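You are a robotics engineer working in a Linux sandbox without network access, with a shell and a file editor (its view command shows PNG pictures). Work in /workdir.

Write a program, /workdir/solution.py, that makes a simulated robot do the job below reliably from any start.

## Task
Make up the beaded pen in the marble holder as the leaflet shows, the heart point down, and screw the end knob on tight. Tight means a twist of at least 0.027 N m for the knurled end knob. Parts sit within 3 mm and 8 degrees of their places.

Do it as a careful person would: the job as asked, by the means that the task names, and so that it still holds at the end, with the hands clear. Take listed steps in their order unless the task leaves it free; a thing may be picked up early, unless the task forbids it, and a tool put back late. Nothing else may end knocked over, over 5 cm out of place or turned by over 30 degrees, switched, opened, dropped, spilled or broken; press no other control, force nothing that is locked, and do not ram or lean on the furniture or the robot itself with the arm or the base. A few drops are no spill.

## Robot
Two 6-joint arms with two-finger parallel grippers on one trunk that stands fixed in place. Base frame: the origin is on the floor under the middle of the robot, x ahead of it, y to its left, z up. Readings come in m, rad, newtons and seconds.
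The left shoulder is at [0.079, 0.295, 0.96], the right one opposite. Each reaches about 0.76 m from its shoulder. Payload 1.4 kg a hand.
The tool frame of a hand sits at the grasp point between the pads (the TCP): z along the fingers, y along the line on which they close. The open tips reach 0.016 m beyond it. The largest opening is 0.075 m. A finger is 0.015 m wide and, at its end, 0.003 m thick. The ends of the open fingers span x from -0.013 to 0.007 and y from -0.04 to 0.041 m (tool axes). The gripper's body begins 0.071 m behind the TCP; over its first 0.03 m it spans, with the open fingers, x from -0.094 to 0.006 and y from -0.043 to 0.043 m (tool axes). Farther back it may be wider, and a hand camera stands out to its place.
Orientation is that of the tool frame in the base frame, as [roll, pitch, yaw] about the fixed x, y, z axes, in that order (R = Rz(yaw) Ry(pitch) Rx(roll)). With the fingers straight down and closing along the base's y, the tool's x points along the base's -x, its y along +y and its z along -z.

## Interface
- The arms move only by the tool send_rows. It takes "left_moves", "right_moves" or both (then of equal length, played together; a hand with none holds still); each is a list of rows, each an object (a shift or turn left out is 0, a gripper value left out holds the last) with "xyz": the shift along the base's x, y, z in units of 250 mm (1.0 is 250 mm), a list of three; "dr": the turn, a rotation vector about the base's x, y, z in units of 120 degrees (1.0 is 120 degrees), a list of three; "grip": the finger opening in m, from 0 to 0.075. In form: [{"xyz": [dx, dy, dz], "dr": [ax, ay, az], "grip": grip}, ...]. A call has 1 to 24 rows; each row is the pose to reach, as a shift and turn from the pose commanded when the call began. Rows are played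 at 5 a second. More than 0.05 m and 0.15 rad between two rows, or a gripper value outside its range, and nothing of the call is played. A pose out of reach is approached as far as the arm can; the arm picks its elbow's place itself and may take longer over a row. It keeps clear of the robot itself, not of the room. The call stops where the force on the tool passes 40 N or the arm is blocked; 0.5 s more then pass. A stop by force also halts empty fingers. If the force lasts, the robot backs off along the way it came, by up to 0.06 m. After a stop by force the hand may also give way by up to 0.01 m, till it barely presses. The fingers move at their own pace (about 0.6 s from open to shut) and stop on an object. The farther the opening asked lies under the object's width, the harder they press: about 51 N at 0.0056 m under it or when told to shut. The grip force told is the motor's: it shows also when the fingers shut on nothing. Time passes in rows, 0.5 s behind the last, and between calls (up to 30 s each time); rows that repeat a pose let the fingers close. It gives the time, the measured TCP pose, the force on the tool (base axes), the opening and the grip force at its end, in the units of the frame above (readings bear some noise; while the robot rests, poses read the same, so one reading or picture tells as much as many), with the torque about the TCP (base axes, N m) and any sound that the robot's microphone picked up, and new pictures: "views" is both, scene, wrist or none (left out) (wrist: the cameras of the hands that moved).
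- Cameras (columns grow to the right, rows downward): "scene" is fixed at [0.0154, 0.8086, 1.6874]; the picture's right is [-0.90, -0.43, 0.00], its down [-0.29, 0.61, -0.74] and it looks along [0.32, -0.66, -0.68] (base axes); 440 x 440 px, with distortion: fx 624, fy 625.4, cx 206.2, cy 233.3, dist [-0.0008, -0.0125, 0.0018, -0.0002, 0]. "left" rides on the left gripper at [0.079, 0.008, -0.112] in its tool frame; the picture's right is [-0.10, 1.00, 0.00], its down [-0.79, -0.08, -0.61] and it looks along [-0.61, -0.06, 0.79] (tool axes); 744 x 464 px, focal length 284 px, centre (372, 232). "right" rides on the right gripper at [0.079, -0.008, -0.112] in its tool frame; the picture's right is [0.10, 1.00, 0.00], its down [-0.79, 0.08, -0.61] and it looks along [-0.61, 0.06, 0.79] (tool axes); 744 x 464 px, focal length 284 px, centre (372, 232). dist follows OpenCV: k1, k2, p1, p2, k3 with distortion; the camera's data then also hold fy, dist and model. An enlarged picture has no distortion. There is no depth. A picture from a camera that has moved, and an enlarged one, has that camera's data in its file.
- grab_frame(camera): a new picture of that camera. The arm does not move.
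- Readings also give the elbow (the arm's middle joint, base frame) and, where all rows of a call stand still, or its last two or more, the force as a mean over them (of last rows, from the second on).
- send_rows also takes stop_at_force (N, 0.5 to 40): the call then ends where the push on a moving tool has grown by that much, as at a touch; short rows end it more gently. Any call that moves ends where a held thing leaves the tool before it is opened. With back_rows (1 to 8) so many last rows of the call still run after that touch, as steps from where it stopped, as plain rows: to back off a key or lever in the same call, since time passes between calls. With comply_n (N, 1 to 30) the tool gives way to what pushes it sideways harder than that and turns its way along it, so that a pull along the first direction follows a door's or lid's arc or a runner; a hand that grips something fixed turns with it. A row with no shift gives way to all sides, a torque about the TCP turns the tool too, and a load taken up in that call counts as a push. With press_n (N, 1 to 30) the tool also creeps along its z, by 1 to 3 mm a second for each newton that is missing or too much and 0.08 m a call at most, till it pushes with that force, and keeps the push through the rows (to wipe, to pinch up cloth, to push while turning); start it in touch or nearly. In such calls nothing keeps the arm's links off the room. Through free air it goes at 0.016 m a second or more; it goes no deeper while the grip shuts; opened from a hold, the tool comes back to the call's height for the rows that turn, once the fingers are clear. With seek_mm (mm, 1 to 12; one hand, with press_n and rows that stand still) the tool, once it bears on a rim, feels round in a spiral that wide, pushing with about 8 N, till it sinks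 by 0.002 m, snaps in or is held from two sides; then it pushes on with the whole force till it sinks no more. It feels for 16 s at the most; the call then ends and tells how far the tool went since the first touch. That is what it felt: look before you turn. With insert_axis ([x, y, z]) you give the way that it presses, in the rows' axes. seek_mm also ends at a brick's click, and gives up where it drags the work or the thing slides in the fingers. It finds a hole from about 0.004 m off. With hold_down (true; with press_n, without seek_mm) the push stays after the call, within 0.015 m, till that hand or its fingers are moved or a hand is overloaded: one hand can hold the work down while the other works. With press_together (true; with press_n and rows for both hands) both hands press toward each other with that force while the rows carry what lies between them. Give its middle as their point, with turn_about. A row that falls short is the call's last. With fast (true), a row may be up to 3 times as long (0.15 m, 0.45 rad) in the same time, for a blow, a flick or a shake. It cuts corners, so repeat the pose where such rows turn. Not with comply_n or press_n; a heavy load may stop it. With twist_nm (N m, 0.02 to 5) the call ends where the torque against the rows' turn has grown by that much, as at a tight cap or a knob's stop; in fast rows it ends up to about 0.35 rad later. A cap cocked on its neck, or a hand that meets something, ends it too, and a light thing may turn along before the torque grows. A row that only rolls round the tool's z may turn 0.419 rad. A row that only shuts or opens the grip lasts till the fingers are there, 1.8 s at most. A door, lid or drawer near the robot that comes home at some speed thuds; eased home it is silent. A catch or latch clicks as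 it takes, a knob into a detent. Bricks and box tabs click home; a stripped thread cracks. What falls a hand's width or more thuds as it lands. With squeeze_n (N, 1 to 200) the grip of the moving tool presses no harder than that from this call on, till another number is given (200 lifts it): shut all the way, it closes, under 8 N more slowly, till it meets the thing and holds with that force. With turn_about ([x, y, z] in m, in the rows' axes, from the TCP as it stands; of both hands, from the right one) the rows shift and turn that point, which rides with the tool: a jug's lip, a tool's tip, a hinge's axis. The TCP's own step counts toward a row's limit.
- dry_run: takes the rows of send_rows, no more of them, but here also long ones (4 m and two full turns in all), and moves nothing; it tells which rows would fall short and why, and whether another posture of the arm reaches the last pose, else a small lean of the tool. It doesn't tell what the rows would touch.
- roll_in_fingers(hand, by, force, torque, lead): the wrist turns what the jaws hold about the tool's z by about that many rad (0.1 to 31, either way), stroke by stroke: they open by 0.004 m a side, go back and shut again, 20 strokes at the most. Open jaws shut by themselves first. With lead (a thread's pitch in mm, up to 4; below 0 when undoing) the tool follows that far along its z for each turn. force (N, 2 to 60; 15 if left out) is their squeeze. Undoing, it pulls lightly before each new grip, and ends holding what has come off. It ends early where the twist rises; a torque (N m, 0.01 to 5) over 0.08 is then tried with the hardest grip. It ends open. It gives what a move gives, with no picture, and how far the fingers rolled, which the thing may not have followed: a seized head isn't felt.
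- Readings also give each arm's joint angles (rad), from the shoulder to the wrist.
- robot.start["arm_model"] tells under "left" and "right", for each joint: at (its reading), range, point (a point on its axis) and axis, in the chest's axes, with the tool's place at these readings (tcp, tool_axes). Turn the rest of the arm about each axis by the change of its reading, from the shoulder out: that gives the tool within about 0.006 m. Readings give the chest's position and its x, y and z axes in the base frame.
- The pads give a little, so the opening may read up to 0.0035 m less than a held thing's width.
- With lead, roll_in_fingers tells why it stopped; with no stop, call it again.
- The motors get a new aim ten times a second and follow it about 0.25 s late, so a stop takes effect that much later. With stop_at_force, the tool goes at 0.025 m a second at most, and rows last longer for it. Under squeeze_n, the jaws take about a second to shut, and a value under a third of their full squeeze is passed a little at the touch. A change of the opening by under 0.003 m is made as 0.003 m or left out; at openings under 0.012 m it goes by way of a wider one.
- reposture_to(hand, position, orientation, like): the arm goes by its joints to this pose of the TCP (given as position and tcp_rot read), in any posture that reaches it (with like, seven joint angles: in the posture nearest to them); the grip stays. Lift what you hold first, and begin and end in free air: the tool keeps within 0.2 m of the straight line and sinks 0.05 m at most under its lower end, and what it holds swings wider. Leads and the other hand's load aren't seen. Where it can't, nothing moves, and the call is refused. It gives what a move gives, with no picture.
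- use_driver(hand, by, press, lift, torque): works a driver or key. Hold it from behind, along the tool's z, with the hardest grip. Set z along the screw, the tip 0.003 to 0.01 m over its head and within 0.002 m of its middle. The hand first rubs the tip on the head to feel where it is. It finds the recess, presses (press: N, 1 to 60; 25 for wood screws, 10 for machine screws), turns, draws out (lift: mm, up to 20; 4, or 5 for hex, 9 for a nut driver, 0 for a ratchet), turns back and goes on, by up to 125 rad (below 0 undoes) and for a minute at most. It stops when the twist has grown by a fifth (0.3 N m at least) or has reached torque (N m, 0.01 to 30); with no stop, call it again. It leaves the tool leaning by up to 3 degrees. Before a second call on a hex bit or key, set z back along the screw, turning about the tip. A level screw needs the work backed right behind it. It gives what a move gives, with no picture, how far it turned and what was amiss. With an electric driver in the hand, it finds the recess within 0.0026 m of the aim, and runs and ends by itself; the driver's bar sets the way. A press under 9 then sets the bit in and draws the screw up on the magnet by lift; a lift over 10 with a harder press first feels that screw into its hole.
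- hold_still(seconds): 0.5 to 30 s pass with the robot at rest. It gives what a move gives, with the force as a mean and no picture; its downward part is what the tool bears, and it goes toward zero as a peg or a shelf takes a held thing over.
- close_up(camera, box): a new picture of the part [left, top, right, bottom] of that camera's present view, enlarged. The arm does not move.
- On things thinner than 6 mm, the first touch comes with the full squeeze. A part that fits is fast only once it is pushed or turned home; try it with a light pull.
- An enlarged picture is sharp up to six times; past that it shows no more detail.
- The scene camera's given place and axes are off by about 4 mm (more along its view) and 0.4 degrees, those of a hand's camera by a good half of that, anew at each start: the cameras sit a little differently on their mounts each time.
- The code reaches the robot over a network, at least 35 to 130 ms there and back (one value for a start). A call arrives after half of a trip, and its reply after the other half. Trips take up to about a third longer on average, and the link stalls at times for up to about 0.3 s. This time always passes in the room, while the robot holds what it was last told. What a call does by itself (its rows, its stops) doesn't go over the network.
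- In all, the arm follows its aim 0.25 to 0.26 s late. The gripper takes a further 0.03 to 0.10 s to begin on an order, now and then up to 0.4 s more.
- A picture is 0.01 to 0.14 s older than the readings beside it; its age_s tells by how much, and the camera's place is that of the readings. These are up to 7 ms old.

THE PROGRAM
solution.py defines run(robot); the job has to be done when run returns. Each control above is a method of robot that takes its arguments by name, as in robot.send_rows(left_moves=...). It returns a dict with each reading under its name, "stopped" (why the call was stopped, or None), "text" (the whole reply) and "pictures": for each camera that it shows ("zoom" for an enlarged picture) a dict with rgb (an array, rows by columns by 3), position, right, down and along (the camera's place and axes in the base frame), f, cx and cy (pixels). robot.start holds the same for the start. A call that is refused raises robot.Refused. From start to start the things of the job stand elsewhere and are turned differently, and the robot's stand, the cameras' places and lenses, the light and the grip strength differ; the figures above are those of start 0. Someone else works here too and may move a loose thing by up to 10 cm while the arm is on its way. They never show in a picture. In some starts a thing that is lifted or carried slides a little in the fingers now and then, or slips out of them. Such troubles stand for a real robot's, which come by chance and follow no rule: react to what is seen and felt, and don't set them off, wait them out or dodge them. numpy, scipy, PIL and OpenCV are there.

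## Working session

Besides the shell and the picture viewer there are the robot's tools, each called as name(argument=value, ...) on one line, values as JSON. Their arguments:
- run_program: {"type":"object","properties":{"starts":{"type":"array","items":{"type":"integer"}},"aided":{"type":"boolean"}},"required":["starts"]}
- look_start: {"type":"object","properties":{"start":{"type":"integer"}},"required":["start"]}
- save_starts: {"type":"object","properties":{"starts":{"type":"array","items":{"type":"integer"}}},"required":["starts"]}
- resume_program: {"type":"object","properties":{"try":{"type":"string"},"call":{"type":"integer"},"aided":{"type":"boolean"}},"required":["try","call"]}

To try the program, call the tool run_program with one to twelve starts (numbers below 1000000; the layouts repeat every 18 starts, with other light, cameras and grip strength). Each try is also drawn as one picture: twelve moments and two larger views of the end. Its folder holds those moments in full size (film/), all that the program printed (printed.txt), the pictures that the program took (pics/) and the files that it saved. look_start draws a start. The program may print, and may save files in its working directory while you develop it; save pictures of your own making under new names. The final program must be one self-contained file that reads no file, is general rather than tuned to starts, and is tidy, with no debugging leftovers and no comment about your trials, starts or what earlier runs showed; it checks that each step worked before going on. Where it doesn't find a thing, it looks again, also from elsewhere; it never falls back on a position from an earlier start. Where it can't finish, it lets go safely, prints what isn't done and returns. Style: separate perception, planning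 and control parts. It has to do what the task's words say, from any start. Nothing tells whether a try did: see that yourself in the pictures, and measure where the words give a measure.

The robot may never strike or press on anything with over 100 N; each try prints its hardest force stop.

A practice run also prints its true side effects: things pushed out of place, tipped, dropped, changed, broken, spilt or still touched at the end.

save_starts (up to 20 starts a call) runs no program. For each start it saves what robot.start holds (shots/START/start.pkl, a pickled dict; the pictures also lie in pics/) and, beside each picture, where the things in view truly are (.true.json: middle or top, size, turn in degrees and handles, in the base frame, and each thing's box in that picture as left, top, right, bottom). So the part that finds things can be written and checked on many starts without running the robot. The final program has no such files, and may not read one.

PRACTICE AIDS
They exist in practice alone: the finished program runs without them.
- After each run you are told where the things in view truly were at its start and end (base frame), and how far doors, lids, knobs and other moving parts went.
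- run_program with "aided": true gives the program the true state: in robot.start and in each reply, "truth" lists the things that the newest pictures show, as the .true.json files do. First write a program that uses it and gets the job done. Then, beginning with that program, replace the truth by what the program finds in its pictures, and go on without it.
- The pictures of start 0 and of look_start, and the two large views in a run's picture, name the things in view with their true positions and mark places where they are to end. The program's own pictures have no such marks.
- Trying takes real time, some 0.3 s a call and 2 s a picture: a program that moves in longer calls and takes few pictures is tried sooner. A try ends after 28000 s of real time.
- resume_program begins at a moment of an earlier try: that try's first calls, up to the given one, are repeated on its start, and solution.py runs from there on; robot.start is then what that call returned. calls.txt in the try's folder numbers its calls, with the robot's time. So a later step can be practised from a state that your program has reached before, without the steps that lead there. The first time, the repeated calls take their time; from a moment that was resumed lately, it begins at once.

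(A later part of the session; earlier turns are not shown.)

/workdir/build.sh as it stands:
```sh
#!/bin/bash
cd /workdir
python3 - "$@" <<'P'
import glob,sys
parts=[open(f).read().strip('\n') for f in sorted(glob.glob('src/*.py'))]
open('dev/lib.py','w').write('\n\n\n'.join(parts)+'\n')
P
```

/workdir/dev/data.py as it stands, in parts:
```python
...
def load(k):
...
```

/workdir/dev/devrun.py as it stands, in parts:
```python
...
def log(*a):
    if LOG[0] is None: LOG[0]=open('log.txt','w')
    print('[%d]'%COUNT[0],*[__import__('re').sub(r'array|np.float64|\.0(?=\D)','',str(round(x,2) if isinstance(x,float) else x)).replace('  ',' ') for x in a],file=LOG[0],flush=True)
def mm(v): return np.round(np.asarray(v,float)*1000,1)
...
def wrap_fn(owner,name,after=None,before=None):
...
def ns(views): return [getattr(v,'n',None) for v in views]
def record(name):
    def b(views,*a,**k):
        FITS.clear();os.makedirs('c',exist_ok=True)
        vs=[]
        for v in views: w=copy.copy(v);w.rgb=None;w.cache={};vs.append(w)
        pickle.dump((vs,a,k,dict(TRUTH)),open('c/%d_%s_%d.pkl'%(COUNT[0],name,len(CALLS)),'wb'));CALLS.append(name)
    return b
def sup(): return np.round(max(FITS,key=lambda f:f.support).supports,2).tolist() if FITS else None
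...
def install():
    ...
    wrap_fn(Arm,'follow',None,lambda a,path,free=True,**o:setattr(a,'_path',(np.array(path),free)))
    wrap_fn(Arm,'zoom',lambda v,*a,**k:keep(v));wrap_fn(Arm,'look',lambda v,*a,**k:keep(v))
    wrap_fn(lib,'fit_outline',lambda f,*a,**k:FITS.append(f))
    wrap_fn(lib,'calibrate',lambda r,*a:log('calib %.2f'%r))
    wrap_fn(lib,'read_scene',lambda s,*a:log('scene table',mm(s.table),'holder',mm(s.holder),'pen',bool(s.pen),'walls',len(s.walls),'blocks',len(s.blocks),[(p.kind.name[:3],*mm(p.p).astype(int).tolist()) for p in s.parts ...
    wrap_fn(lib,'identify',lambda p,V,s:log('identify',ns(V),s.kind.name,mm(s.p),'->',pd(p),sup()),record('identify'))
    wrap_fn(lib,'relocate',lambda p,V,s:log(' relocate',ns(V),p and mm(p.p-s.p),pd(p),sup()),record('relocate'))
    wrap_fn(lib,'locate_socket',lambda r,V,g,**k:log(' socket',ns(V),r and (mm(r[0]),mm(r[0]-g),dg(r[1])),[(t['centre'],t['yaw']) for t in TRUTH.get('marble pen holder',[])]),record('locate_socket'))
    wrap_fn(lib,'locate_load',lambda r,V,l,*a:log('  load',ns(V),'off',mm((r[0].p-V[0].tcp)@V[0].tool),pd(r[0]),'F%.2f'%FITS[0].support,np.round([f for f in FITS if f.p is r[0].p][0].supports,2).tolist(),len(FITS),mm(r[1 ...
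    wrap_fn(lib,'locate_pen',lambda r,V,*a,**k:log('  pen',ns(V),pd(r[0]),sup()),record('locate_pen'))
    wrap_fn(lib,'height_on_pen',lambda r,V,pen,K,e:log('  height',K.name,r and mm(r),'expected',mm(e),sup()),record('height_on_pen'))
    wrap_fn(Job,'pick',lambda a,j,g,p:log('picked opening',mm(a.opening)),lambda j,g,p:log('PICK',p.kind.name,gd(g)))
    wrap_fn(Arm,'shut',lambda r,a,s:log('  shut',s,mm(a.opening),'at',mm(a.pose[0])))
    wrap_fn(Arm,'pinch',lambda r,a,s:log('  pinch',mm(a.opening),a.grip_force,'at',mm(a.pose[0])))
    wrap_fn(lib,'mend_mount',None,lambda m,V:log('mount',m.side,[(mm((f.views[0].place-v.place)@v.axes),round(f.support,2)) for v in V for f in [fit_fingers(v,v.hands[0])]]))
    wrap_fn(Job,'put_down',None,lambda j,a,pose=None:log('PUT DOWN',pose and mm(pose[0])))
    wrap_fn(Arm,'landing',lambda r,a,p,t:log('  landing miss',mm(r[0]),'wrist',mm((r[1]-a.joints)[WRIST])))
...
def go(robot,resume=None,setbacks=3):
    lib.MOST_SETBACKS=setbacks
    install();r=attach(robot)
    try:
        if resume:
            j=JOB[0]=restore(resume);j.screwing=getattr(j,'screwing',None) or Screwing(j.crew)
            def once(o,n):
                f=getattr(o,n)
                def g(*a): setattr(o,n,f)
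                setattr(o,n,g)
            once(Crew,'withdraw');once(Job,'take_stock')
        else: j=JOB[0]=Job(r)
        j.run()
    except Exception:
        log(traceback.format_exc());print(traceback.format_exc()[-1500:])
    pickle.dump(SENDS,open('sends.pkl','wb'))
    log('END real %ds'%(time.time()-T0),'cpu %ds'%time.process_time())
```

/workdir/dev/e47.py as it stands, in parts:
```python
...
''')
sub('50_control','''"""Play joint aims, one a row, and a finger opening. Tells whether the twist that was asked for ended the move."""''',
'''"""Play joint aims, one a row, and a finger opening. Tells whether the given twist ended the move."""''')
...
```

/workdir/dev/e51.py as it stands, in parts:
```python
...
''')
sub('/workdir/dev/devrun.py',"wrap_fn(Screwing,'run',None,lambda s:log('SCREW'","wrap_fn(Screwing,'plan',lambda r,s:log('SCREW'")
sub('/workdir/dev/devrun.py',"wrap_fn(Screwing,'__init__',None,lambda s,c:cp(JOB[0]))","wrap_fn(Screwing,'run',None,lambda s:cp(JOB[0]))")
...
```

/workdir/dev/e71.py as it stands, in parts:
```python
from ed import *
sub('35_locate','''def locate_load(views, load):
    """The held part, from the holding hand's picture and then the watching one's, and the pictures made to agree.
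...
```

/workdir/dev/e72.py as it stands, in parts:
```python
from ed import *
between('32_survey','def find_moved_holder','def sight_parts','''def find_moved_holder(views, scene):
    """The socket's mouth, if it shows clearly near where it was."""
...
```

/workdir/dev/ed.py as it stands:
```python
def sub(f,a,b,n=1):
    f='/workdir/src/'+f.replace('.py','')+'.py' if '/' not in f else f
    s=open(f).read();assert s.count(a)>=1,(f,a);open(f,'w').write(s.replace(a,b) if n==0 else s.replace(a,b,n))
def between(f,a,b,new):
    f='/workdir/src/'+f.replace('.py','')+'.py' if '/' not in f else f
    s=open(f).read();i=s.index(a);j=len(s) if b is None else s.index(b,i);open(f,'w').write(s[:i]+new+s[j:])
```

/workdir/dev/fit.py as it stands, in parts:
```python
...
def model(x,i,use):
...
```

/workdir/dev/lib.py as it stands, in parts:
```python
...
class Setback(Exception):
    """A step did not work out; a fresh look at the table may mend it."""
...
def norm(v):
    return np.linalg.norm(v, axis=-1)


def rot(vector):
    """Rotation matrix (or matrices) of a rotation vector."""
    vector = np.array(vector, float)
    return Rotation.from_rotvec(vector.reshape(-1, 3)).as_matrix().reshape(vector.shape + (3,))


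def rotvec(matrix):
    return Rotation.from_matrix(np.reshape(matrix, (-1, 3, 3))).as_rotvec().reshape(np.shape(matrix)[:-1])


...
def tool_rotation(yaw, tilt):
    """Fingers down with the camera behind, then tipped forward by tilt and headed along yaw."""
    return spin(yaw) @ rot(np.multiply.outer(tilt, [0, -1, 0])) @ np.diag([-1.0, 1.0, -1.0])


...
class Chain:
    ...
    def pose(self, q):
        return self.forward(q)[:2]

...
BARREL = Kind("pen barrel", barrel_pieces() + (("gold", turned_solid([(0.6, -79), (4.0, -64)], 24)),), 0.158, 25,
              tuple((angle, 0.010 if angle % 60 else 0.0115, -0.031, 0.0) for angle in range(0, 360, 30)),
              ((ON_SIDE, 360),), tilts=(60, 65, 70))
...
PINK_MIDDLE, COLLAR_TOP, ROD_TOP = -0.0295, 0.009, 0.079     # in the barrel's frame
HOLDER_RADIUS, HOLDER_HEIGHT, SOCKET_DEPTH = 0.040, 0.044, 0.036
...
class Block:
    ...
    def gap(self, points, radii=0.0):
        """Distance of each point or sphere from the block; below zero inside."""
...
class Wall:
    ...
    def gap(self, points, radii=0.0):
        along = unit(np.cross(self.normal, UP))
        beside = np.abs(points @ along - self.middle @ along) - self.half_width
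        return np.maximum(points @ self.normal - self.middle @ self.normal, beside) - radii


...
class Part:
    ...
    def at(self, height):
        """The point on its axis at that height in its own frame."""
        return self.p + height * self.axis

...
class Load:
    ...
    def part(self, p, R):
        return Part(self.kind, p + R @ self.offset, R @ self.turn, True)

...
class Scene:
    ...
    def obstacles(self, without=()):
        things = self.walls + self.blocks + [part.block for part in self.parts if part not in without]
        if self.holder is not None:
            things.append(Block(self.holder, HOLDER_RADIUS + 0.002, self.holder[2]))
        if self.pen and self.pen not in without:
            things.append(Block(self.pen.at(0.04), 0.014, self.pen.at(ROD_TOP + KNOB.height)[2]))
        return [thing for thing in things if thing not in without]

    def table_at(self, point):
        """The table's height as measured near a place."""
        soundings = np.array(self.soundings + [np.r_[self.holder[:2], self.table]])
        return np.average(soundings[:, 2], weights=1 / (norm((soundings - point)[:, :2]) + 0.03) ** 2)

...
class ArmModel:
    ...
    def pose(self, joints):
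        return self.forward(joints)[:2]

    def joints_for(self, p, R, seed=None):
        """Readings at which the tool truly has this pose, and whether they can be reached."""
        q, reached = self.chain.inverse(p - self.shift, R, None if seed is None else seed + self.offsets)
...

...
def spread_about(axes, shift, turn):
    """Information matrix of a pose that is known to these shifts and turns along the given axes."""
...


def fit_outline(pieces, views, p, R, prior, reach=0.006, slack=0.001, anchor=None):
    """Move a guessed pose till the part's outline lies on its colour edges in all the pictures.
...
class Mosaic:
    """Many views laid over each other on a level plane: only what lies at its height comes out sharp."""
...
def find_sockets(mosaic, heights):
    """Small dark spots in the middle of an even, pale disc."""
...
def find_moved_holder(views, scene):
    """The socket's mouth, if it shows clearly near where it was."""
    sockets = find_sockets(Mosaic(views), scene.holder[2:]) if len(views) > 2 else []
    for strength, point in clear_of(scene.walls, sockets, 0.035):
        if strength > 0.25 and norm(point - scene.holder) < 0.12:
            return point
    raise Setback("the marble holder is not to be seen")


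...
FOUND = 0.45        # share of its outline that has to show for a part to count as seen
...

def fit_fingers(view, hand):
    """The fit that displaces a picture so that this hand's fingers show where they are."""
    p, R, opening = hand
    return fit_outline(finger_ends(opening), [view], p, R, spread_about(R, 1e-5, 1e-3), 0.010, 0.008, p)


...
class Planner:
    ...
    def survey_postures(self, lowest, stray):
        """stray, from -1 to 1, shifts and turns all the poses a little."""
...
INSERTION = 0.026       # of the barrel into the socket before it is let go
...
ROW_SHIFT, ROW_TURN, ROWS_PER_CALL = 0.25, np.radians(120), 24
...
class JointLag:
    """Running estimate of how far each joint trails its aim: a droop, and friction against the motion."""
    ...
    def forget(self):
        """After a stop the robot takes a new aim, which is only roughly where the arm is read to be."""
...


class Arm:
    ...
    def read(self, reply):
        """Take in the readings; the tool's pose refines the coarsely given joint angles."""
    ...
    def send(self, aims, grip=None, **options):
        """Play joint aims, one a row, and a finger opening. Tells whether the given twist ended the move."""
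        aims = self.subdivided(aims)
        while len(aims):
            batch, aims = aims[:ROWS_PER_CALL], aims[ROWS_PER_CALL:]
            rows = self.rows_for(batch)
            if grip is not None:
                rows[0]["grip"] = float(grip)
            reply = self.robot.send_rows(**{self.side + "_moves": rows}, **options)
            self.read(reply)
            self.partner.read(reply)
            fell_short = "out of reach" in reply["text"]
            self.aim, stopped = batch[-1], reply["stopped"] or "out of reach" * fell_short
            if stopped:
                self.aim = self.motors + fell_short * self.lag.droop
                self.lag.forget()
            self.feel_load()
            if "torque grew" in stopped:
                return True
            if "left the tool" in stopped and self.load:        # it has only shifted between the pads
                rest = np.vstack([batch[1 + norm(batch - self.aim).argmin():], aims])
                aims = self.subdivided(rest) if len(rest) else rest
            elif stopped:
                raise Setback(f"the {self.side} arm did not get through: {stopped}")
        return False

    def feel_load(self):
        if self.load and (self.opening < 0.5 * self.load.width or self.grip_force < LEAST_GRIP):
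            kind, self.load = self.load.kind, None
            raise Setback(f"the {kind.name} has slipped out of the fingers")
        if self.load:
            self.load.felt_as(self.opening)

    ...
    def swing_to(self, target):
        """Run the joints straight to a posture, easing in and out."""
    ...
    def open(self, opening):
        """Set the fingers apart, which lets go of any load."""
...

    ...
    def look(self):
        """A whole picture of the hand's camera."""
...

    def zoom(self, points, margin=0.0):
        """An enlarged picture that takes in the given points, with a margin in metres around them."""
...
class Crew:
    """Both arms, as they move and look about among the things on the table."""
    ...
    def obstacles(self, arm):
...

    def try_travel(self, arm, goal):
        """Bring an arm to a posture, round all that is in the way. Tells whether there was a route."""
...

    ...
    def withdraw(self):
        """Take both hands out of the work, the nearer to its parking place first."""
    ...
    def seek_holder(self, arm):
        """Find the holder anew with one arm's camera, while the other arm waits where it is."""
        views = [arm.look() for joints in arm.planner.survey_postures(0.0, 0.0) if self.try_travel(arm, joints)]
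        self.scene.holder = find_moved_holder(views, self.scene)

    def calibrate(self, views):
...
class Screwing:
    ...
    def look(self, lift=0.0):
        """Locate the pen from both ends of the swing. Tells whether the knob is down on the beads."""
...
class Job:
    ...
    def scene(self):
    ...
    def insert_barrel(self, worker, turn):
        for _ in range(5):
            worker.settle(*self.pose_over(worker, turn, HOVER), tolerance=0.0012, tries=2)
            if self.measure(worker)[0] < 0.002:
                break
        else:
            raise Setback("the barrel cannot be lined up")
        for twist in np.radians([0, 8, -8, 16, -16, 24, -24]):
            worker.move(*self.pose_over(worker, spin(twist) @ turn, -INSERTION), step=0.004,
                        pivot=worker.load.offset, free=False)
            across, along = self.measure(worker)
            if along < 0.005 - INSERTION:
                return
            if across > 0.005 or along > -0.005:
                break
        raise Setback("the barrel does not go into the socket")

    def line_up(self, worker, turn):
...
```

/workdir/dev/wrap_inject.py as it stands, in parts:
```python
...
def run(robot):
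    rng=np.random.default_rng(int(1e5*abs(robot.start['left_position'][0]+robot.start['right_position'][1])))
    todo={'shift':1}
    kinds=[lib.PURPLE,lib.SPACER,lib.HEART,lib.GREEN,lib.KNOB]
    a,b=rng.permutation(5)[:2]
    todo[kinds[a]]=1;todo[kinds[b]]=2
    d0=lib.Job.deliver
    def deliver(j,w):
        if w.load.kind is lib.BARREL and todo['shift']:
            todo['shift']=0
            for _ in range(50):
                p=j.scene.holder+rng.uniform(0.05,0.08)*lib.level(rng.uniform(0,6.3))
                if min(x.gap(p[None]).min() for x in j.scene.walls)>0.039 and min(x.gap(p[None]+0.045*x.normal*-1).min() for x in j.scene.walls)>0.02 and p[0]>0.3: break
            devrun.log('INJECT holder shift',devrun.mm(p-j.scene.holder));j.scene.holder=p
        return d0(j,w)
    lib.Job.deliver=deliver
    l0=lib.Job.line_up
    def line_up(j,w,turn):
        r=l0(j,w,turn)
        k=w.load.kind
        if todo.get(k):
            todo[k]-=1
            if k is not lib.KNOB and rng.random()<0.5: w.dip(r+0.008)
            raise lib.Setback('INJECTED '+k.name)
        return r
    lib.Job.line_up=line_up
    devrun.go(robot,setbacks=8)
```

run_program(starts=[0], aided=true)

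```text
start 0: the program ran to its end; ended at 27 s after 14 calls; force stops 0; side effects: none; picture: runs/053_start0/film.png
truly, at the start (base frame, m): marble pen holder middle [0.407, 0.258, 0.762], turned -4.0 degrees; pen barrel middle [0.511, 0.178, 0.761], turned 104.0 degrees; purple bead middle [0.482, -0.14, 0.757], turned 15.0 degrees; gold spacer middle [0.397, -0.054, 0.744], turned -7.0 degrees; heart bead middle [0.437, 0.041, 0.75], turned -147.0 degrees; gold spacer middle [0.579, 0.079, 0.744], turned -62.0 degrees; green bead middle [0.388, -0.091, 0.747], turned -125.0 degrees; knurled end knob middle [0.427, 0.181, 0.748], turned -3.0 degrees; pen rest middle [0.504, 0.207, 0.75], turned -76.0 degrees; purple washi roll middle [0.454, -0.572, 0.767], turned 0.0 degrees; green washi roll middle [0.454, -0.627, 0.767], turned 0.0 degrees; roll rest middle [0.455, -0.6, 0.745], turned -90.0 degrees; washi dispenser middle [0.488, -0.27, 0.78], turned -90.0 degrees; pink washi roll middle [0.544, -0.573, 0.767], turned 0.0 degrees; roll rest middle [0.545, -0.6, 0.745], turned -90.0 degrees; bead board middle [0.479, -0.089, 0.748], turned -89.0 degrees
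truly, at the end (base frame, m): marble pen holder middle [0.407, 0.258, 0.762], turned -4.0 degrees; pen barrel middle [0.511, 0.178, 0.761], turned 104.0 degrees; purple bead middle [0.482, -0.14, 0.757], turned 15.0 degrees; gold spacer middle [0.397, -0.054, 0.744], turned -7.0 degrees; heart bead middle [0.437, 0.041, 0.75], turned -147.0 degrees; gold spacer middle [0.579, 0.079, 0.744], turned -62.0 degrees; green bead middle [0.388, -0.091, 0.747], turned -125.0 degrees; knurled end knob middle [0.427, 0.181, 0.748], turned -3.0 degrees; washi dispenser middle [0.488, -0.27, 0.78], turned -90.0 degrees; pen rest middle [0.504, 0.207, 0.75], turned -76.0 degrees; bead board middle [0.479, -0.089, 0.748], turned -89.0 degrees; purple washi roll middle [0.454, -0.572, 0.767], turned 0.0 degrees; leaflet middle [0.698, 0.035, 0.883], turned -90.0 degrees; roll rest middle [0.455, -0.6, 0.745], turned -90.0 degrees; green washi roll middle [0.454, -0.627, 0.767], turned 0.0 degrees; pink washi roll middle [0.544, -0.573, 0.767], turned 0.0 degrees
[0.327, 0.221, 0.973] [0.2863, -0.4301, 0.9701]
left [ 0.003 -0.121 -0.023] -> [0.328  0.1024 0.9509] None | 
right [ 0.0437  0.2301 -0.0201] -> [ 0.3277 -0.2017  0.9531] None | 
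right [0, 0.28, 0] -> [ 0.3275 -0.0531  0.9519] None | 
   FULL ['right hand out of reach, approached as far as the arm can: row 5 (row 5: the arm would meet the other arm; short by 0.028 m and 0.0 rad)']
right [0, 0, 0] -> [ 0.3276 -0.0531  0.952 ] None | 
right [0, -0.1, 0] -> [ 0.3273 -0.1502  0.9452] None | 
right [0, -0.1, 0] -> [ 0.327  -0.2522  0.9477] None | 
right [0, 0.28, 0] -> [ 0.327  -0.0545  0.9522] None | 
   FULL ['right hand out of reach, approached as far as the arm can: row 6 (row 6: the arm would meet the other arm; short by 0.007 m and 0.0 rad)']
reposture [0.3273, -0.0544, 0.9521] time: 15.6
left_position: [0.3284, 0.1017, 0.9512]
left_tcp_rot: [-3.138, -0.002, 3.136]
left_force: [-3.2, 1.7, -0.8]
left_moment: [0.0, 0.01, -0.05]
left_grip_width: 0.075
left_gripper_force: 0.2
left_joint angles: [0.564, 0.38, 0.0, 1.484, 1.276, 1.566, 0.559]
left_elbow: [0.1599, 0.2369, 1.205]

right [0, -0.1, 0] -> [ 0.3263 -0.1527  0.9495] None | 
right [0, -0.1, 0] -> [ 0.3275 -0.255   0.9505] None | 
right [0.4, -0.1, 0] -> [ 0.4776 -0.2886  0.957 ] None | 
   FULL ['right hand out of reach, approached as far as the arm can: row 5 (row 5: joint 4 at its end (1 is at the shoulder); short by 0.018 m and 0.0 rad)']
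right [0, 0, 0] -> [ 0.4777 -0.2891  0.9565] None | 
right [-0.1, 0, 0] -> [ 0.3767 -0.2926  0.9496] None | 
right [-0.1, 0, 0] -> [ 0.2787 -0.2947  0.9513] None |
```

```bash
cd /workdir && cat > dev/wrap_oor.py <<'EOF'
import sys
sys.path.insert(0,'/workdir/dev')
import devrun, lib, numpy as np
from lib import *
class Done(BaseException): pass
def run(robot):
    np.set_printoptions(precision=1,suppress=True,linewidth=200)
    class R:
        Refused=robot.Refused;start=robot.start
        def __getattr__(s,n): return getattr(robot,n)
        def send_rows(s,**k):
            r=robot.send_rows(**k);s.last=r;s.k=k;return r
    rb=R()
    crew=Crew(rb);L,A=crew.arms
    rng=np.random.default_rng(1)
    L.swing_to(L.model.joints_for(np.array([0.384,0.123,0.93]),tool_rotation(0.3,1.0))[0])
    P=list(A.planner.survey_postures(0,0))
    for a,b in ((4,6),(4,5),(3,7),(4,7),(2,6)):
        A.swing_to(P[3]);A.swing_to(P[a])
        aim0=A.aim.copy()
        try: A.swing_to(P[b]);print('ok',a,b)
        except Setback as e:
            print([l for l in rb.last['text'].split('\n') if 'reach' in l or 'command' in l or 'stop' in l],len(rb.k['right_moves']))
            p0,R0=A.model.chain.pose(aim0);p,Rm=A.model.chain.pose(A.motors)
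            for i,row in enumerate(rb.k['right_moves']):
                pr=p0+0.25*np.array(row['xyz']);Rr=rot(np.array(row['dr'])*ROW_TURN)@R0
                if norm(pr-p)<0.07: print('  row',i+1,(pr-p)*1000,rotvec(Rr@Rm.T)*1000)
            A.send([A.aim]*3) if False else None
            r=robot.send_rows(right_moves=[{}]*3);m=A.motors.copy();A.read(r);print('  settled by',(A.motors-m)*1000,'reach' in r['text'])
            A.swing_to(P[3])
            pa,Ra=A.model.chain.pose(A.aim);p,Rm=A.model.chain.pose(A.motors)
            print('  true command - my aim',(p-pa)*1000,rotvec(Rm@Ra.T)*1000)
            A.aim=A.motors.copy();A.lag=JointLag()
EOF
cp dev/wrap_oor.py solution.py
```

```text
(no output)
```

run_program(starts=[0], aided=true)

```text
start 0: the program ran to its end; ended at 71 s after 20 calls; force stops 0; side effects: none; picture: runs/054_start0/film.png
truly, at the start (base frame, m): marble pen holder middle [0.407, 0.258, 0.762], turned -4.0 degrees; pen barrel middle [0.511, 0.178, 0.761], turned 104.0 degrees; purple bead middle [0.482, -0.14, 0.757], turned 15.0 degrees; gold spacer middle [0.397, -0.054, 0.744], turned -7.0 degrees; heart bead middle [0.437, 0.041, 0.75], turned -147.0 degrees; gold spacer middle [0.579, 0.079, 0.744], turned -62.0 degrees; green bead middle [0.388, -0.091, 0.747], turned -125.0 degrees; knurled end knob middle [0.427, 0.181, 0.748], turned -3.0 degrees; pen rest middle [0.504, 0.207, 0.75], turned -76.0 degrees; purple washi roll middle [0.454, -0.572, 0.767], turned 0.0 degrees; green washi roll middle [0.454, -0.627, 0.767], turned 0.0 degrees; roll rest middle [0.455, -0.6, 0.745], turned -90.0 degrees; washi dispenser middle [0.488, -0.27, 0.78], turned -90.0 degrees; pink washi roll middle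 [0.544, -0.573, 0.767], turned 0.0 degrees; roll rest middle [0.545, -0.6, 0.745], turned -90.0 degrees; bead board middle [0.479, -0.089, 0.748], turned -89.0 degrees
truly, at the end (base frame, m): marble pen holder middle [0.407, 0.258, 0.762], turned -4.0 degrees; pen barrel middle [0.511, 0.178, 0.761], turned 104.0 degrees; purple bead middle [0.482, -0.14, 0.757], turned 15.0 degrees; gold spacer middle [0.397, -0.054, 0.744], turned -7.0 degrees; heart bead middle [0.437, 0.041, 0.75], turned -147.0 degrees; gold spacer middle [0.579, 0.079, 0.744], turned -62.0 degrees; green bead middle [0.388, -0.091, 0.747], turned -125.0 degrees; knurled end knob middle [0.427, 0.181, 0.748], turned -3.0 degrees; pen rest middle [0.504, 0.207, 0.75], turned -76.0 degrees; bead board middle [0.479, -0.089, 0.748], turned -89.0 degrees; washi dispenser middle [0.488, -0.27, 0.78], turned -90.0 degrees; leaflet middle [0.698, 0.035, 0.883], turned -90.0 degrees
['right hand out of reach, approached as far as the arm can: row 6 (row 6: the arm would meet the other arm; short by 0.005 m and 0.017 rad)'] 15
  row 3 [ 43.4 -48.8 -16.3] [ -25.7 -112.6 -221.9]
  row 4 [ 28.  -28.6 -11.2] [ -14.6  -70.3 -135. ]
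  row 5 [11.1 -9.7 -5.9] [ -4.3 -28.  -48.5]
  row 6 [-7.2  7.8 -0.5] [ 5.2 14.4 37.4]
  row 7 [-15.8  15.3   2. ] [ 9.2 33.5 75.8]
  row 8 [-16.9  16.3   2.3] [ 9.7 36.1 81. ]
  row 9 [-17.6  16.8   2.5] [10.  37.6 84. ]
  row 10 [-18.   17.2   2.6] [10.2 38.5 85.9]
  row 11 [-18.3  17.4   2.7] [10.3 39.1 87. ]
  row 12 [-18.5  17.5   2.7] [10.4 39.4 87.6]
  row 13 [-18.5  17.6   2.8] [10.4 39.6 88. ]
  row 14 [-18.7  17.7   2.8] [10.5 39.9 88.6]
  row 15 [-17.8  16.6   3.8] [11.5 33.5 82.1]
  settled by [ 0.1 -0.2  0.   0.2 -1.   0. ] False
  true command - my aim [-3.7  3.4 -1.4] [-4.3  5.1 21.3]
ok 4 5
ok 3 7
ok 4 7
['right hand out of reach, approached as far as the arm can: row 9 (row 9: the arm would meet the other arm; short by 0.017 m and 0.052 rad)'] 17
  row 6 [ 34.4 -48.8  15.5] [ -73.   -63.5 -152.7]
  row 7 [ 18.6 -20.3   8.3] [-33.8 -27.5 -67.2]
  row 8 [0.3 7.  1.4] [ 3.8  9.9 18.7]
  row 9 [-8.7 18.7 -1.7] [20.2 27.2 57.4]
  row 10 [-9.9 20.3 -2.1] [22.4 29.6 62.6]
  row 11 [-10.7  21.2  -2.3] [23.7 31.  65.7]
  row 12 [-11.1  21.8  -2.5] [24.5 31.8 67.5]
  row 13 [-11.4  22.1  -2.6] [24.9 32.3 68.6]
  row 14 [-11.5  22.3  -2.6] [25.2 32.6 69.3]
  row 15 [-11.6  22.4  -2.6] [25.4 32.8 69.7]
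  row 16 [-11.8  22.6  -2.7] [25.6 33.1 70.3]
  row 17 [-12.   18.6  -2.2] [18.8 34.4 59.7]
  settled by [ 0.5  0.1 -0.1 -0.1  0.3  0.2] False
  true command - my aim [ 0.3  6.1 -4.5] [-3.2  1.9 20.6]
```

```bash
cd /workdir && python3 - <<'EOF'
s=open('dev/wrap_oor.py').read()
a=s.index("    for a,b in");
s=s[:a]+'''    def check(t):
        A.swing_to(P[3]);pa,Ra=A.model.chain.pose(A.aim);p,Rm=A.model.chain.pose(A.motors)
        print(t,'measured - my aim',(p-pa)*1000,rotvec(Rm@Ra.T)*1000)
    A.swing_to(P[3]);A.swing_to(P[4]);check('base')
    for a,b in ((4,6),(2,6),(4,6),(1,6)):
        A.swing_to(P[a])
        try: A.swing_to(P[b]);print('ok',a,b)
        except Setback as e:
            r=rb.last;t=r['time'];m=A.motors.copy()
            try:
                r=robot.reposture_to(hand='right',position=list(r['right_position']),orientation=list(r['right_tcp_rot']),like=list(r['right_joint angles']))
                A.read(r);print(' reposture took',r['time']-t,'moved',(A.motors-m)*1000,r['stopped'],[l for l in r['text'].split('\\n') if ': [' not in l])
                A.aim=m
            except robot.Refused as e: print('refused',e)
            A.swing_to(P[4]);check('after')
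'''
open('solution.py','w').write(s)
EOF
```

```text
(no output)
```

run_program(starts=[0], aided=true)

```text
start 0: the program ran to its end; ended at 76 s after 24 calls; force stops 0; side effects: none; picture: runs/055_start0/film.png
truly, at the start (base frame, m): marble pen holder middle [0.407, 0.258, 0.762], turned -4.0 degrees; pen barrel middle [0.511, 0.178, 0.761], turned 104.0 degrees; purple bead middle [0.482, -0.14, 0.757], turned 15.0 degrees; gold spacer middle [0.397, -0.054, 0.744], turned -7.0 degrees; heart bead middle [0.437, 0.041, 0.75], turned -147.0 degrees; gold spacer middle [0.579, 0.079, 0.744], turned -62.0 degrees; green bead middle [0.388, -0.091, 0.747], turned -125.0 degrees; knurled end knob middle [0.427, 0.181, 0.748], turned -3.0 degrees; pen rest middle [0.504, 0.207, 0.75], turned -76.0 degrees; purple washi roll middle [0.454, -0.572, 0.767], turned 0.0 degrees; green washi roll middle [0.454, -0.627, 0.767], turned 0.0 degrees; roll rest middle [0.455, -0.6, 0.745], turned -90.0 degrees; washi dispenser middle [0.488, -0.27, 0.78], turned -90.0 degrees; pink washi roll middle [0.544, -0.573, 0.767], turned 0.0 degrees; roll rest middle [0.545, -0.6, 0.745], turned -90.0 degrees; bead board middle [0.479, -0.089, 0.748], turned -89.0 degrees
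truly, at the end (base frame, m): marble pen holder middle [0.407, 0.258, 0.762], turned -4.0 degrees; pen barrel middle [0.511, 0.178, 0.761], turned 104.0 degrees; purple bead middle [0.482, -0.14, 0.757], turned 15.0 degrees; gold spacer middle [0.397, -0.054, 0.744], turned -7.0 degrees; heart bead middle [0.437, 0.041, 0.75], turned -147.0 degrees; gold spacer middle [0.579, 0.079, 0.744], turned -62.0 degrees; green bead middle [0.388, -0.091, 0.747], turned -125.0 degrees; knurled end knob middle [0.427, 0.181, 0.748], turned -3.0 degrees; pen rest middle [0.504, 0.207, 0.75], turned -76.0 degrees; washi dispenser middle [0.488, -0.27, 0.78], turned -90.0 degrees; bead board middle [0.479, -0.089, 0.748], turned -89.0 degrees; leaflet middle [0.698, 0.035, 0.883], turned -90.0 degrees
base measured - my aim [-0.4  0.2  0.3] [-0.2  2.9 -3.2]
 reposture took 0.9000000000000021 moved [-1.9  0.1 -0.2 -0.1  2.3 -0.9] None ['time: 23.8', 'left_grip_width: 0.075', 'left_gripper_force: 0.1', 'right_grip_width: 0.075', 'right_gripper_force: 0.1']
after measured - my aim [-0.2  0.3 -0.3] [-1.4  3.8 -3.8]
 reposture took 0.8000000000000043 moved [-0.3 -0.6  0.1  0.2  1.5 -0.2] None ['time: 39.1', 'left_grip_width: 0.075', 'left_gripper_force: 0.2', 'right_grip_width: 0.075', 'right_gripper_force: 0.0']
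after measured - my aim [-0.5 -0.2 -0. ] [-7.1  2.6 -4. ]
 reposture took 0.7999999999999972 moved [-1.2 -0.5  0.8 -0.6  1.2 -1.1] None ['time: 53.4', 'left_grip_width: 0.075', 'left_gripper_force: 0.1', 'right_grip_width: 0.075', 'right_gripper_force: 0.0']
after measured - my aim [-0.2 -0.4  1.1] [ 3.4 -1.4  0. ]
 reposture took 0.7999999999999972 moved [-1.7 -0.9  0.8 -0.4  0.  -0.8] None ['time: 68.3', 'left_grip_width: 0.075', 'left_gripper_force: 0.0', 'right_grip_width: 0.075', 'right_gripper_force: 0.1']
after measured - my aim [ 0.4  0.2 -0.1] [ 0.1  3.2 -4.9]
```

```bash
cd /workdir && export OMP_NUM_THREADS=1 && cat > dev/e60.py <<'EOF'
from ed import *
sub('50_control','''            fell_short = "out of reach" in reply["text"]
            self.aim, stopped = batch[-1], reply["stopped"] or "out of reach" * fell_short
            if stopped:
                self.aim = self.motors + fell_short * self.lag.droop
                self.lag.forget()
''','''            self.aim, stopped = batch[-1], reply["stopped"] or ""
            if not stopped and "out of reach" in reply["text"]:
                stopped = "out of reach"
                self.stay_as_read(reply)
            if stopped:
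                self.aim = self.motors.copy()
                self.lag.forget()
''')
sub('50_control','''    def feel_load(self):''','''    def stay_as_read(self, reply):
        """Make the measured pose the commanded one, which is not known after a row has fallen short."""
        p, turn, joints = (list(reply[f"{self.side}_{name}"]) for name in ("position", "tcp_rot", "joint angles"))
        with contextlib.suppress(self.robot.Refused):
            self.robot.reposture_to(hand=self.side, position=p, orientation=turn, like=joints)

    def feel_load(self):''')
sub('55_crew','''        views = [arm.look() for joints in arm.planner.survey_postures(0.0, 0.0) if self.try_travel(arm, joints)]
''','''        views = [arm.look() for joints in arm.planner.survey_postures(0.0, 0.0)
                 if arm.planner.gap(joints, self.obstacles(arm), arm.opening) > 0 and self.try_travel(arm, joints)]
''')
sub('32_survey','''    sockets = find_sockets(Mosaic(views), scene.holder[2:]) if len(views) > 2 else []
''','''    sockets = find_sockets(Mosaic(views), [scene.table_at(scene.holder) + HOLDER_HEIGHT]) if len(views) > 2 else []
''')
sub('35_locate','''def fit_fingers(view, hand):''','''def tip_shows(views, barrel):
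    """Whether one of the pictures shows the barrel's gold tip, which the socket would hide."""
    prior = spread_about(np.eye(3), 0.001, 0.002)
    return max(fit_outline(BARREL.pieces[-1:], views, barrel.p, barrel.R, prior, slack=0.003).supports) > FOUND


def fit_fingers(view, hand):''')
sub('60_job','''            if along < 0.005 - INSERTION:
                return
''','''            if along < 0.005 - INSERTION:
                barrel = worker.load.part(*worker.pose)
                if tip_shows([arm.zoom(barrel.at(-ROD_TOP), 0.03) for arm in self.crew.arms], barrel):
                    raise Setback("the barrel has gone down beside the holder")
                return
''')
EOF
cd dev && PYTHONPATH=.:$PYTHONPATH python3 e60.py && cd .. && ./build.sh && grep -n "stopped" dev/lib.py; ls runs/051_start241/pics | grep png | tr '\n' ' ' | cut -c1-2500; cat dev/wrapper.py
```

```text
2015:            self.aim, stopped = batch[-1], reply["stopped"] or ""
2016:            if not stopped and "out of reach" in reply["text"]:
2017:                stopped = "out of reach"
2019:            if stopped:
2023:            if "torque grew" in stopped:
2025:            if "left the tool" in stopped and self.load:        # it has only shifted between the pads
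2028:            elif stopped:
2029:                raise Setback(f"the {self.side} arm did not get through: {stopped}")
000_left.png 000_right.png 000_scene.png 005_left.png 006_zoom.png 009_left.png 010_zoom.png 014_left.png 015_zoom.png 018_left.png 019_zoom.png 021_left.png 022_zoom.png 025_left.png 027_left.png 030_left.png 035_right.png 036_zoom.png 039_right.png 040_zoom.png 044_right.png 045_zoom.png 048_right.png 049_zoom.png 051_right.png 052_zoom.png 055_right.png 057_right.png 060_right.png 069_zoom.png 071_zoom.png 078_zoom.png 080_zoom.png 083_zoom.png 086_zoom.png 091_zoom.png 109_zoom.png 110_zoom.png 112_zoom.png 113_zoom.png 115_zoom.png 116_zoom.png 120_zoom.png 121_zoom.png 127_zoom.png 130_zoom.png 137_zoom.png 157_zoom.png 158_zoom.png 159_zoom.png 160_zoom.png 163_zoom.png 164_zoom.png 165_zoom.png 166_zoom.png 168_zoom.png 169_zoom.png 170_zoom.png 171_zoom.png 176_zoom.png 177_zoom.png 185_zoom.png 196_zoom.png 197_zoom.png 198_zoom.png 199_zoom.png 203_zoom.png 204_zoom.png 205_zoom.png 206_zoom.png 208_zoom.png 209_zoom.png 210_zoom.png 211_zoom.png 213_zoom.png 214_zoom.png 215_zoom.png 216_zoom.png 218_zoom.png 219_zoom.png 220_zoom.png 221_zoom.png 226_zoom.png 227_zoom.png 232_zoom.png 234_zoom.png 239_zoom.png 252_zoom.png 253_zoom.png 254_zoom.png 255_zoom.png 258_zoom.png 259_zoom.png 260_zoom.png 261_zoom.png 263_zoom.png 264_zoom.png 265_zoom.png 266_zoom.png 268_zoom.png 269_zoom.png 270_zoom.png 271_zoom.png 274_zoom.png 275_zoom.png 276_zoom.png 277_zoom.png 279_zoom.png 280_zoom.png 281_zoom.png 282_zoom.png 286_zoom.png 287_zoom.png 294_zoom.png 296_zoom.png 300_zoom.png 303_zoom.png 310_zoom.png 320_zoom.png 321_zoom.png 322_zoom.png 323_zoom.png 326_zoom.png 327_zoom.png 328_zoom.png 329_zoom.png 331_zoom.png 332_zoom.png 333_zoom.png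 334_zoom.png 337_zoom.png 338_zoom.png 339_zoom.png 340_zoom.png 344_zoom.png 345_zoom.png 350_zoom.png 353_zoom.png 359_zoom.png 374_zoom.png 375_zoom.png 376_zoom.png 377_zoom.png 380_zoom.png 381_zoom.png 382_zoom.png 383_zoom.png 385_zoom.png 386_zoom.png 387_zoom.png 388_zoom.png 390_zoom.png 391_zoom.png 392_zoom.png 393_zoom.png 395_zoom.png 396_zoom.png 397_zoom.png 398_zoom.png 402_zoom.png 403_zoom.png 411_zoom.png 431_zoom.png 434_zoom.png 440_zoom.png 452_zoom.png 453_zoom.png 454_zoom.png 455_zoom.png 458_zoom.png 459_zoom.png 460_zoom.png 461_zoom.png 463_zoom.png 465_zoom.png 466_zoom.png 467_zoom.png 469_zoom.png 470_zoom.png 471_zoom.png 472_zoom.png 475_zoom.png 476_zoom.png 477_zoom.png 478_zoom.png 480_zoom.png 481_zoom.png 482_zoom.png 483_zoom.png 485_zoom.png 486_zoom.png 487_zoo
import sys
sys.path.insert(0,'/workdir/dev')
import devrun
def run(robot):
    devrun.go(robot,setbacks=8)
```

```bash
cd /workdir && ls runs/051_start241/pics | grep png | tr '\n' ' ' | cut -c2450-; awk '$1>=395 && $1<=432' runs/051_start241/calls.txt | tr '\n' ';'; cat src/57_screw.py; ls -la runs/051_start241/film
```

```text
.png 483_zoom.png 485_zoom.png 486_zoom.png 487_zoom.png 488_zoom.png 492_zoom.png 493_zoom.png 501_zoom.png 504_zoom.png 558_zoom.png 561_zoom.png 609_zoom.png 613_zoom.png 665_zoom.png 668_zoom.png 718_zoom.png 721_zoom.png 737_zoom.png 740_zoom.png 749_zoom.png 752_zoom.png 757_left.png 760_left.png 763_left.png 765_left.png 767_left.png 769_left.png 771_left.png 773_left.png 778_right.png 780_right.png 782_right.png 784_right.png 789_zoom.png 793_zoom.png 
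395 790.2 s send_rows;396 792.4 s send_rows;397 795.2 s send_rows;398 798.2 s send_rows;399 799.2 s send_rows;400 802.2 s send_rows;401 808.1 s send_rows;402 810.1 s send_rows;403 812.5 s send_rows;404 818.1 s send_rows;405 819.1 s send_rows;406 819.2 s close_up;407 819.3 s close_up;408 819.4 s close_up;409 819.5 s close_up;410 823.3 s send_rows;411 825.5 s send_rows;412 825.6 s close_up;413 825.7 s close_up;414 825.8 s close_up;415 825.9 s close_up;416 829.2 s send_rows;417 829.3 s close_up;418 829.4 s close_up;419 829.5 s close_up;420 829.6 s close_up;421 833.2 s send_rows;422 833.3 s close_up;423 833.4 s close_up;424 833.5 s close_up;425 833.6 s close_up;426 838.1 s send_rows;427 841.3 s send_rows;428 841.4 s close_up;429 841.4 s close_up;430 841.5 s close_up;431 841.6 s close_up;432 845.6 s send_rows;class Screwing:
    """Turns the knob home in strokes, with the hand swinging round the pen.

    The joints' friction can pass for a twist. So the knob is first run down its whole thread, with pads that are
    light enough to slip on it at the end, and only then pulled tight by the twist that is felt.
    """

    THREAD = 6.3 * 2 * np.pi            # a little more than the knob can turn
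    PLAY = np.radians(3)                # of each stroke, lost in the socket and the pads
    SQUEEZE, FIRM_SQUEEZE = 16, 22      # N; harder pads would wring the barrel round in its socket
    TIGHT, FIRM = 0.03, 0.04            # N m
    SEATED = 0.0175                     # at most, between the middles of the knob and the last bead
    OPENING = 0.03

    def __init__(self, crew):
        self.crew, self.turned = crew, 0.0
        self.arm = self.first = self.last = self.pad = self.height = None

    def plan(self):
        """Choose the hand and its swing."""
        plans = [(*plan_strokes(arm.planner, self.crew.scene, arm.partner.planner.parked_obstacle), arm)
                 for arm in self.crew.arms]
        cost, turns, self.pad, self.arm = min(plans, key=lambda plan: plan[0])
        if np.isinf(cost):
            raise Setback("no hand can swing round the knob")
        self.first, self.last, self.height = turns[0], turns[-1], seat_of(KNOB, len(BEADS))

    def pose(self, R, lift=0.0):
        """The tool pose with the pads about the knob."""
        return self.crew.scene.pen.at(self.height + KNOB.grips[0][2]) + lift * UP - R @ self.pad, R

    def look(self, lift=0.0):
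        """Locate the pen from both ends of the swing. Tells whether the knob is down on the beads."""
        scene, views = self.crew.scene, []
        for R in (self.last, self.first):
            self.arm.move(*self.pose(R, lift), pivot=self.pad)
            views.append(self.arm.zoom([scene.pen.at(-0.02), scene.pen.at(self.height)], 0.014))
        scene.pen, views = locate_pen(views, scene.pen, len(BEADS), Part(KNOB, scene.pen.at(self.height)), slack=0.0003)
        scene.holder = scene.pen.at(MOUTH_LEVEL)
        knob = height_on_pen(views, scene.pen, KNOB, self.height)
        bead = height_on_pen(views, scene.pen, BEADS[-1], seat_of(BEADS[-1], len(BEADS) - 1))
        if knob is None or bead is None:
            raise Setback("the knob does not show over the beads")
        self.height = knob
        return knob - bead < self.SEATED

    def stroke(self, R, squeeze, **options):
        """Take the knob, swing to that rotation while righting the pen, and let go. Tells whether it resisted."""
        arm, scene = self.arm, self.crew.scene
        arm.move(*self.pose(self.first), pivot=self.pad)
        arm.settle(*self.pose(self.first), tolerance=0.0012, tries=3)
        arm.shut(squeeze)
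        if not 0.010 < arm.opening < 0.0155:
            raise Setback("the fingers have missed the knob")
        scene.pen = standing_pen(scene.holder)
        resisted = arm.move(*self.pose(R), pivot=self.pad, free=False, **options)
        arm.open(self.OPENING)
        return resisted

    def run(self):
        self.plan()
        self.crew.park(self.arm.partner)
        self.arm.open(self.OPENING)
        self.crew.travel(self.arm, *self.pose(self.last, STANDOFF))
        self.look(0.03)
        self.run_down()
        self.pull_tight()
        self.set_upright()

    def run_down(self):
        swing = norm(rotvec(self.last @ self.first.T)) - self.PLAY
        for count in range(1, 1 + int(np.ceil((self.THREAD - self.turned) / swing))):
            self.stroke(self.last, KNOB.squeeze)
            self.turned += swing
            if count % 6 == 0:
                self.look()

    def pull_tight(self):
        """Go on till the knob has stood the twist twice running and is seen to be down; then pull it up firmly."""
        stood = 0
        for count in range(1, 19):
            stood = stood + 1 if self.stroke(self.last, self.SQUEEZE, twist_nm=self.TIGHT) else 0
            if (stood >= 2 or count % 6 == 0) and self.look() and stood >= 2:
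                self.stroke(self.last, self.FIRM_SQUEEZE, twist_nm=self.FIRM)
                return
        raise Setback("the knob does not come tight")

    def set_upright(self):
        """If the pen leans, twist it once more: that centres the six-sided barrel in its socket."""
        for _ in range(4):
            if not self.look():
                raise Setback("the knob is not down on the beads")
            if angle_between(self.crew.scene.pen.axis, PLUMB[:, 2]) < np.radians(0.9):
                return
            self.stroke(self.last, self.SQUEEZE, twist_nm=self.TIGHT)
        print("The pen leans a little in its socket.")
total 2112
drwxr-xr-x 2 agent agent   4096 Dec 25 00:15 .
drwxr-xr-x 4 agent agent   4096 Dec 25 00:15 ..
-rw-r--r-- 1 agent agent 180945 Jan  1  1970 00_0s.png
-rw-r--r-- 1 agent agent 183321 Jan  1  1970 01_44s.png
-rw-r--r-- 1 agent agent 173110 Jan  1  1970 02_119s.png
-rw-r--r-- 1 agent agent 175178 Jan  1  1970 03_177s.png
-rw-r--r-- 1 agent agent 173540 Jan  1  1970 04_260s.png
-rw-r--r-- 1 agent agent 181966 Jan  1  1970 05_363s.png
-rw-r--r-- 1 agent agent 172948 Jan  1  1970 06_568s.png
-rw-r--r-- 1 agent agent 171339 Jan  1  1970 07_788s.png
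-rw-r--r-- 1 agent agent 177473 Jan  1  1970 08_970s.png
-rw-r--r-- 1 agent agent 181978 Jan  1  1970 09_1137s.png
-rw-r--r-- 1 agent agent 182192 Jan  1  1970 10_1401s.png
-rw-r--r-- 1 agent agent 175354 Jan  1  1970 11_1563s.png
```

```bash
cd /workdir && python3 - <<'EOF'
s=open('dev/devrun.py').read()
if 'tip_shows' not in s:
    s=s.replace("    wrap_fn(lib,'locate_load',","    wrap_fn(lib,'tip_shows',lambda r,V,b:log(' tip shows',ns(V),r,sup()),record('tip_shows'))\n    wrap_fn(lib,'find_moved_holder',lambda r,V,s:log(' moved holder',ns(V),mm(r),[t['centre'] for t in TRUTH.get('marble pen holder',[])]),record('find_moved_holder'))\n    wrap_fn(lib,'locate_load',")
    open('dev/devrun.py','w').write(s)
s=open('dev/wrap_inject.py').read()
a=s.index("    l0=lib.Job.line_up");b=s.index("    devrun.go")
s=s[:a]+'''    f0=lib.Job.fetch
    class Done(Exception): pass
    def fetch(j,k):
        if k is not lib.BARREL:
            j.crew.withdraw();raise Done('barrel placed')
        return f0(j,k)
    lib.Job.fetch=fetch
'''+s[b:]
s=s.replace("rng.uniform(0.05,0.08)","rng.uniform(0.025,0.10)").replace("rng=np.random.default_rng(int(","rng=np.random.default_rng(1+int(")
open('dev/wrap_holder.py','w').write(s)
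s=open('dev/devrun.py').read()
s=s.replace("print(traceback.format_exc()[-1500:])","print(traceback.format_exc()[-1500:] if 'Done' not in traceback.format_exc() else 'done')")
open('dev/devrun.py','w').write(s)
EOF
cp dev/wrap_holder.py solution.py; cat solution.py
```

```text
import sys
sys.path.insert(0,'/workdir/dev')
import devrun, lib, numpy as np
def run(robot):
    rng=np.random.default_rng(1+int(1e5*abs(robot.start['left_position'][0]+robot.start['right_position'][1])))
    todo={'shift':1}
    kinds=[lib.PURPLE,lib.SPACER,lib.HEART,lib.GREEN,lib.KNOB]
    a,b=rng.permutation(5)[:2]
    todo[kinds[a]]=1;todo[kinds[b]]=2
    d0=lib.Job.deliver
    def deliver(j,w):
        if w.load.kind is lib.BARREL and todo['shift']:
            todo['shift']=0
            for _ in range(50):
                p=j.scene.holder+rng.uniform(0.025,0.10)*lib.level(rng.uniform(0,6.3))
                if min(x.gap(p[None]).min() for x in j.scene.walls)>0.039 and min(x.gap(p[None]+0.045*x.normal*-1).min() for x in j.scene.walls)>0.02 and p[0]>0.3: break
            devrun.log('INJECT holder shift',devrun.mm(p-j.scene.holder));j.scene.holder=p
        return d0(j,w)
    lib.Job.deliver=deliver
    f0=lib.Job.fetch
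    class Done(Exception): pass
    def fetch(j,k):
        if k is not lib.BARREL:
            j.crew.withdraw();raise Done('barrel placed')
        return f0(j,k)
    lib.Job.fetch=fetch
    devrun.go(robot,setbacks=8)
```

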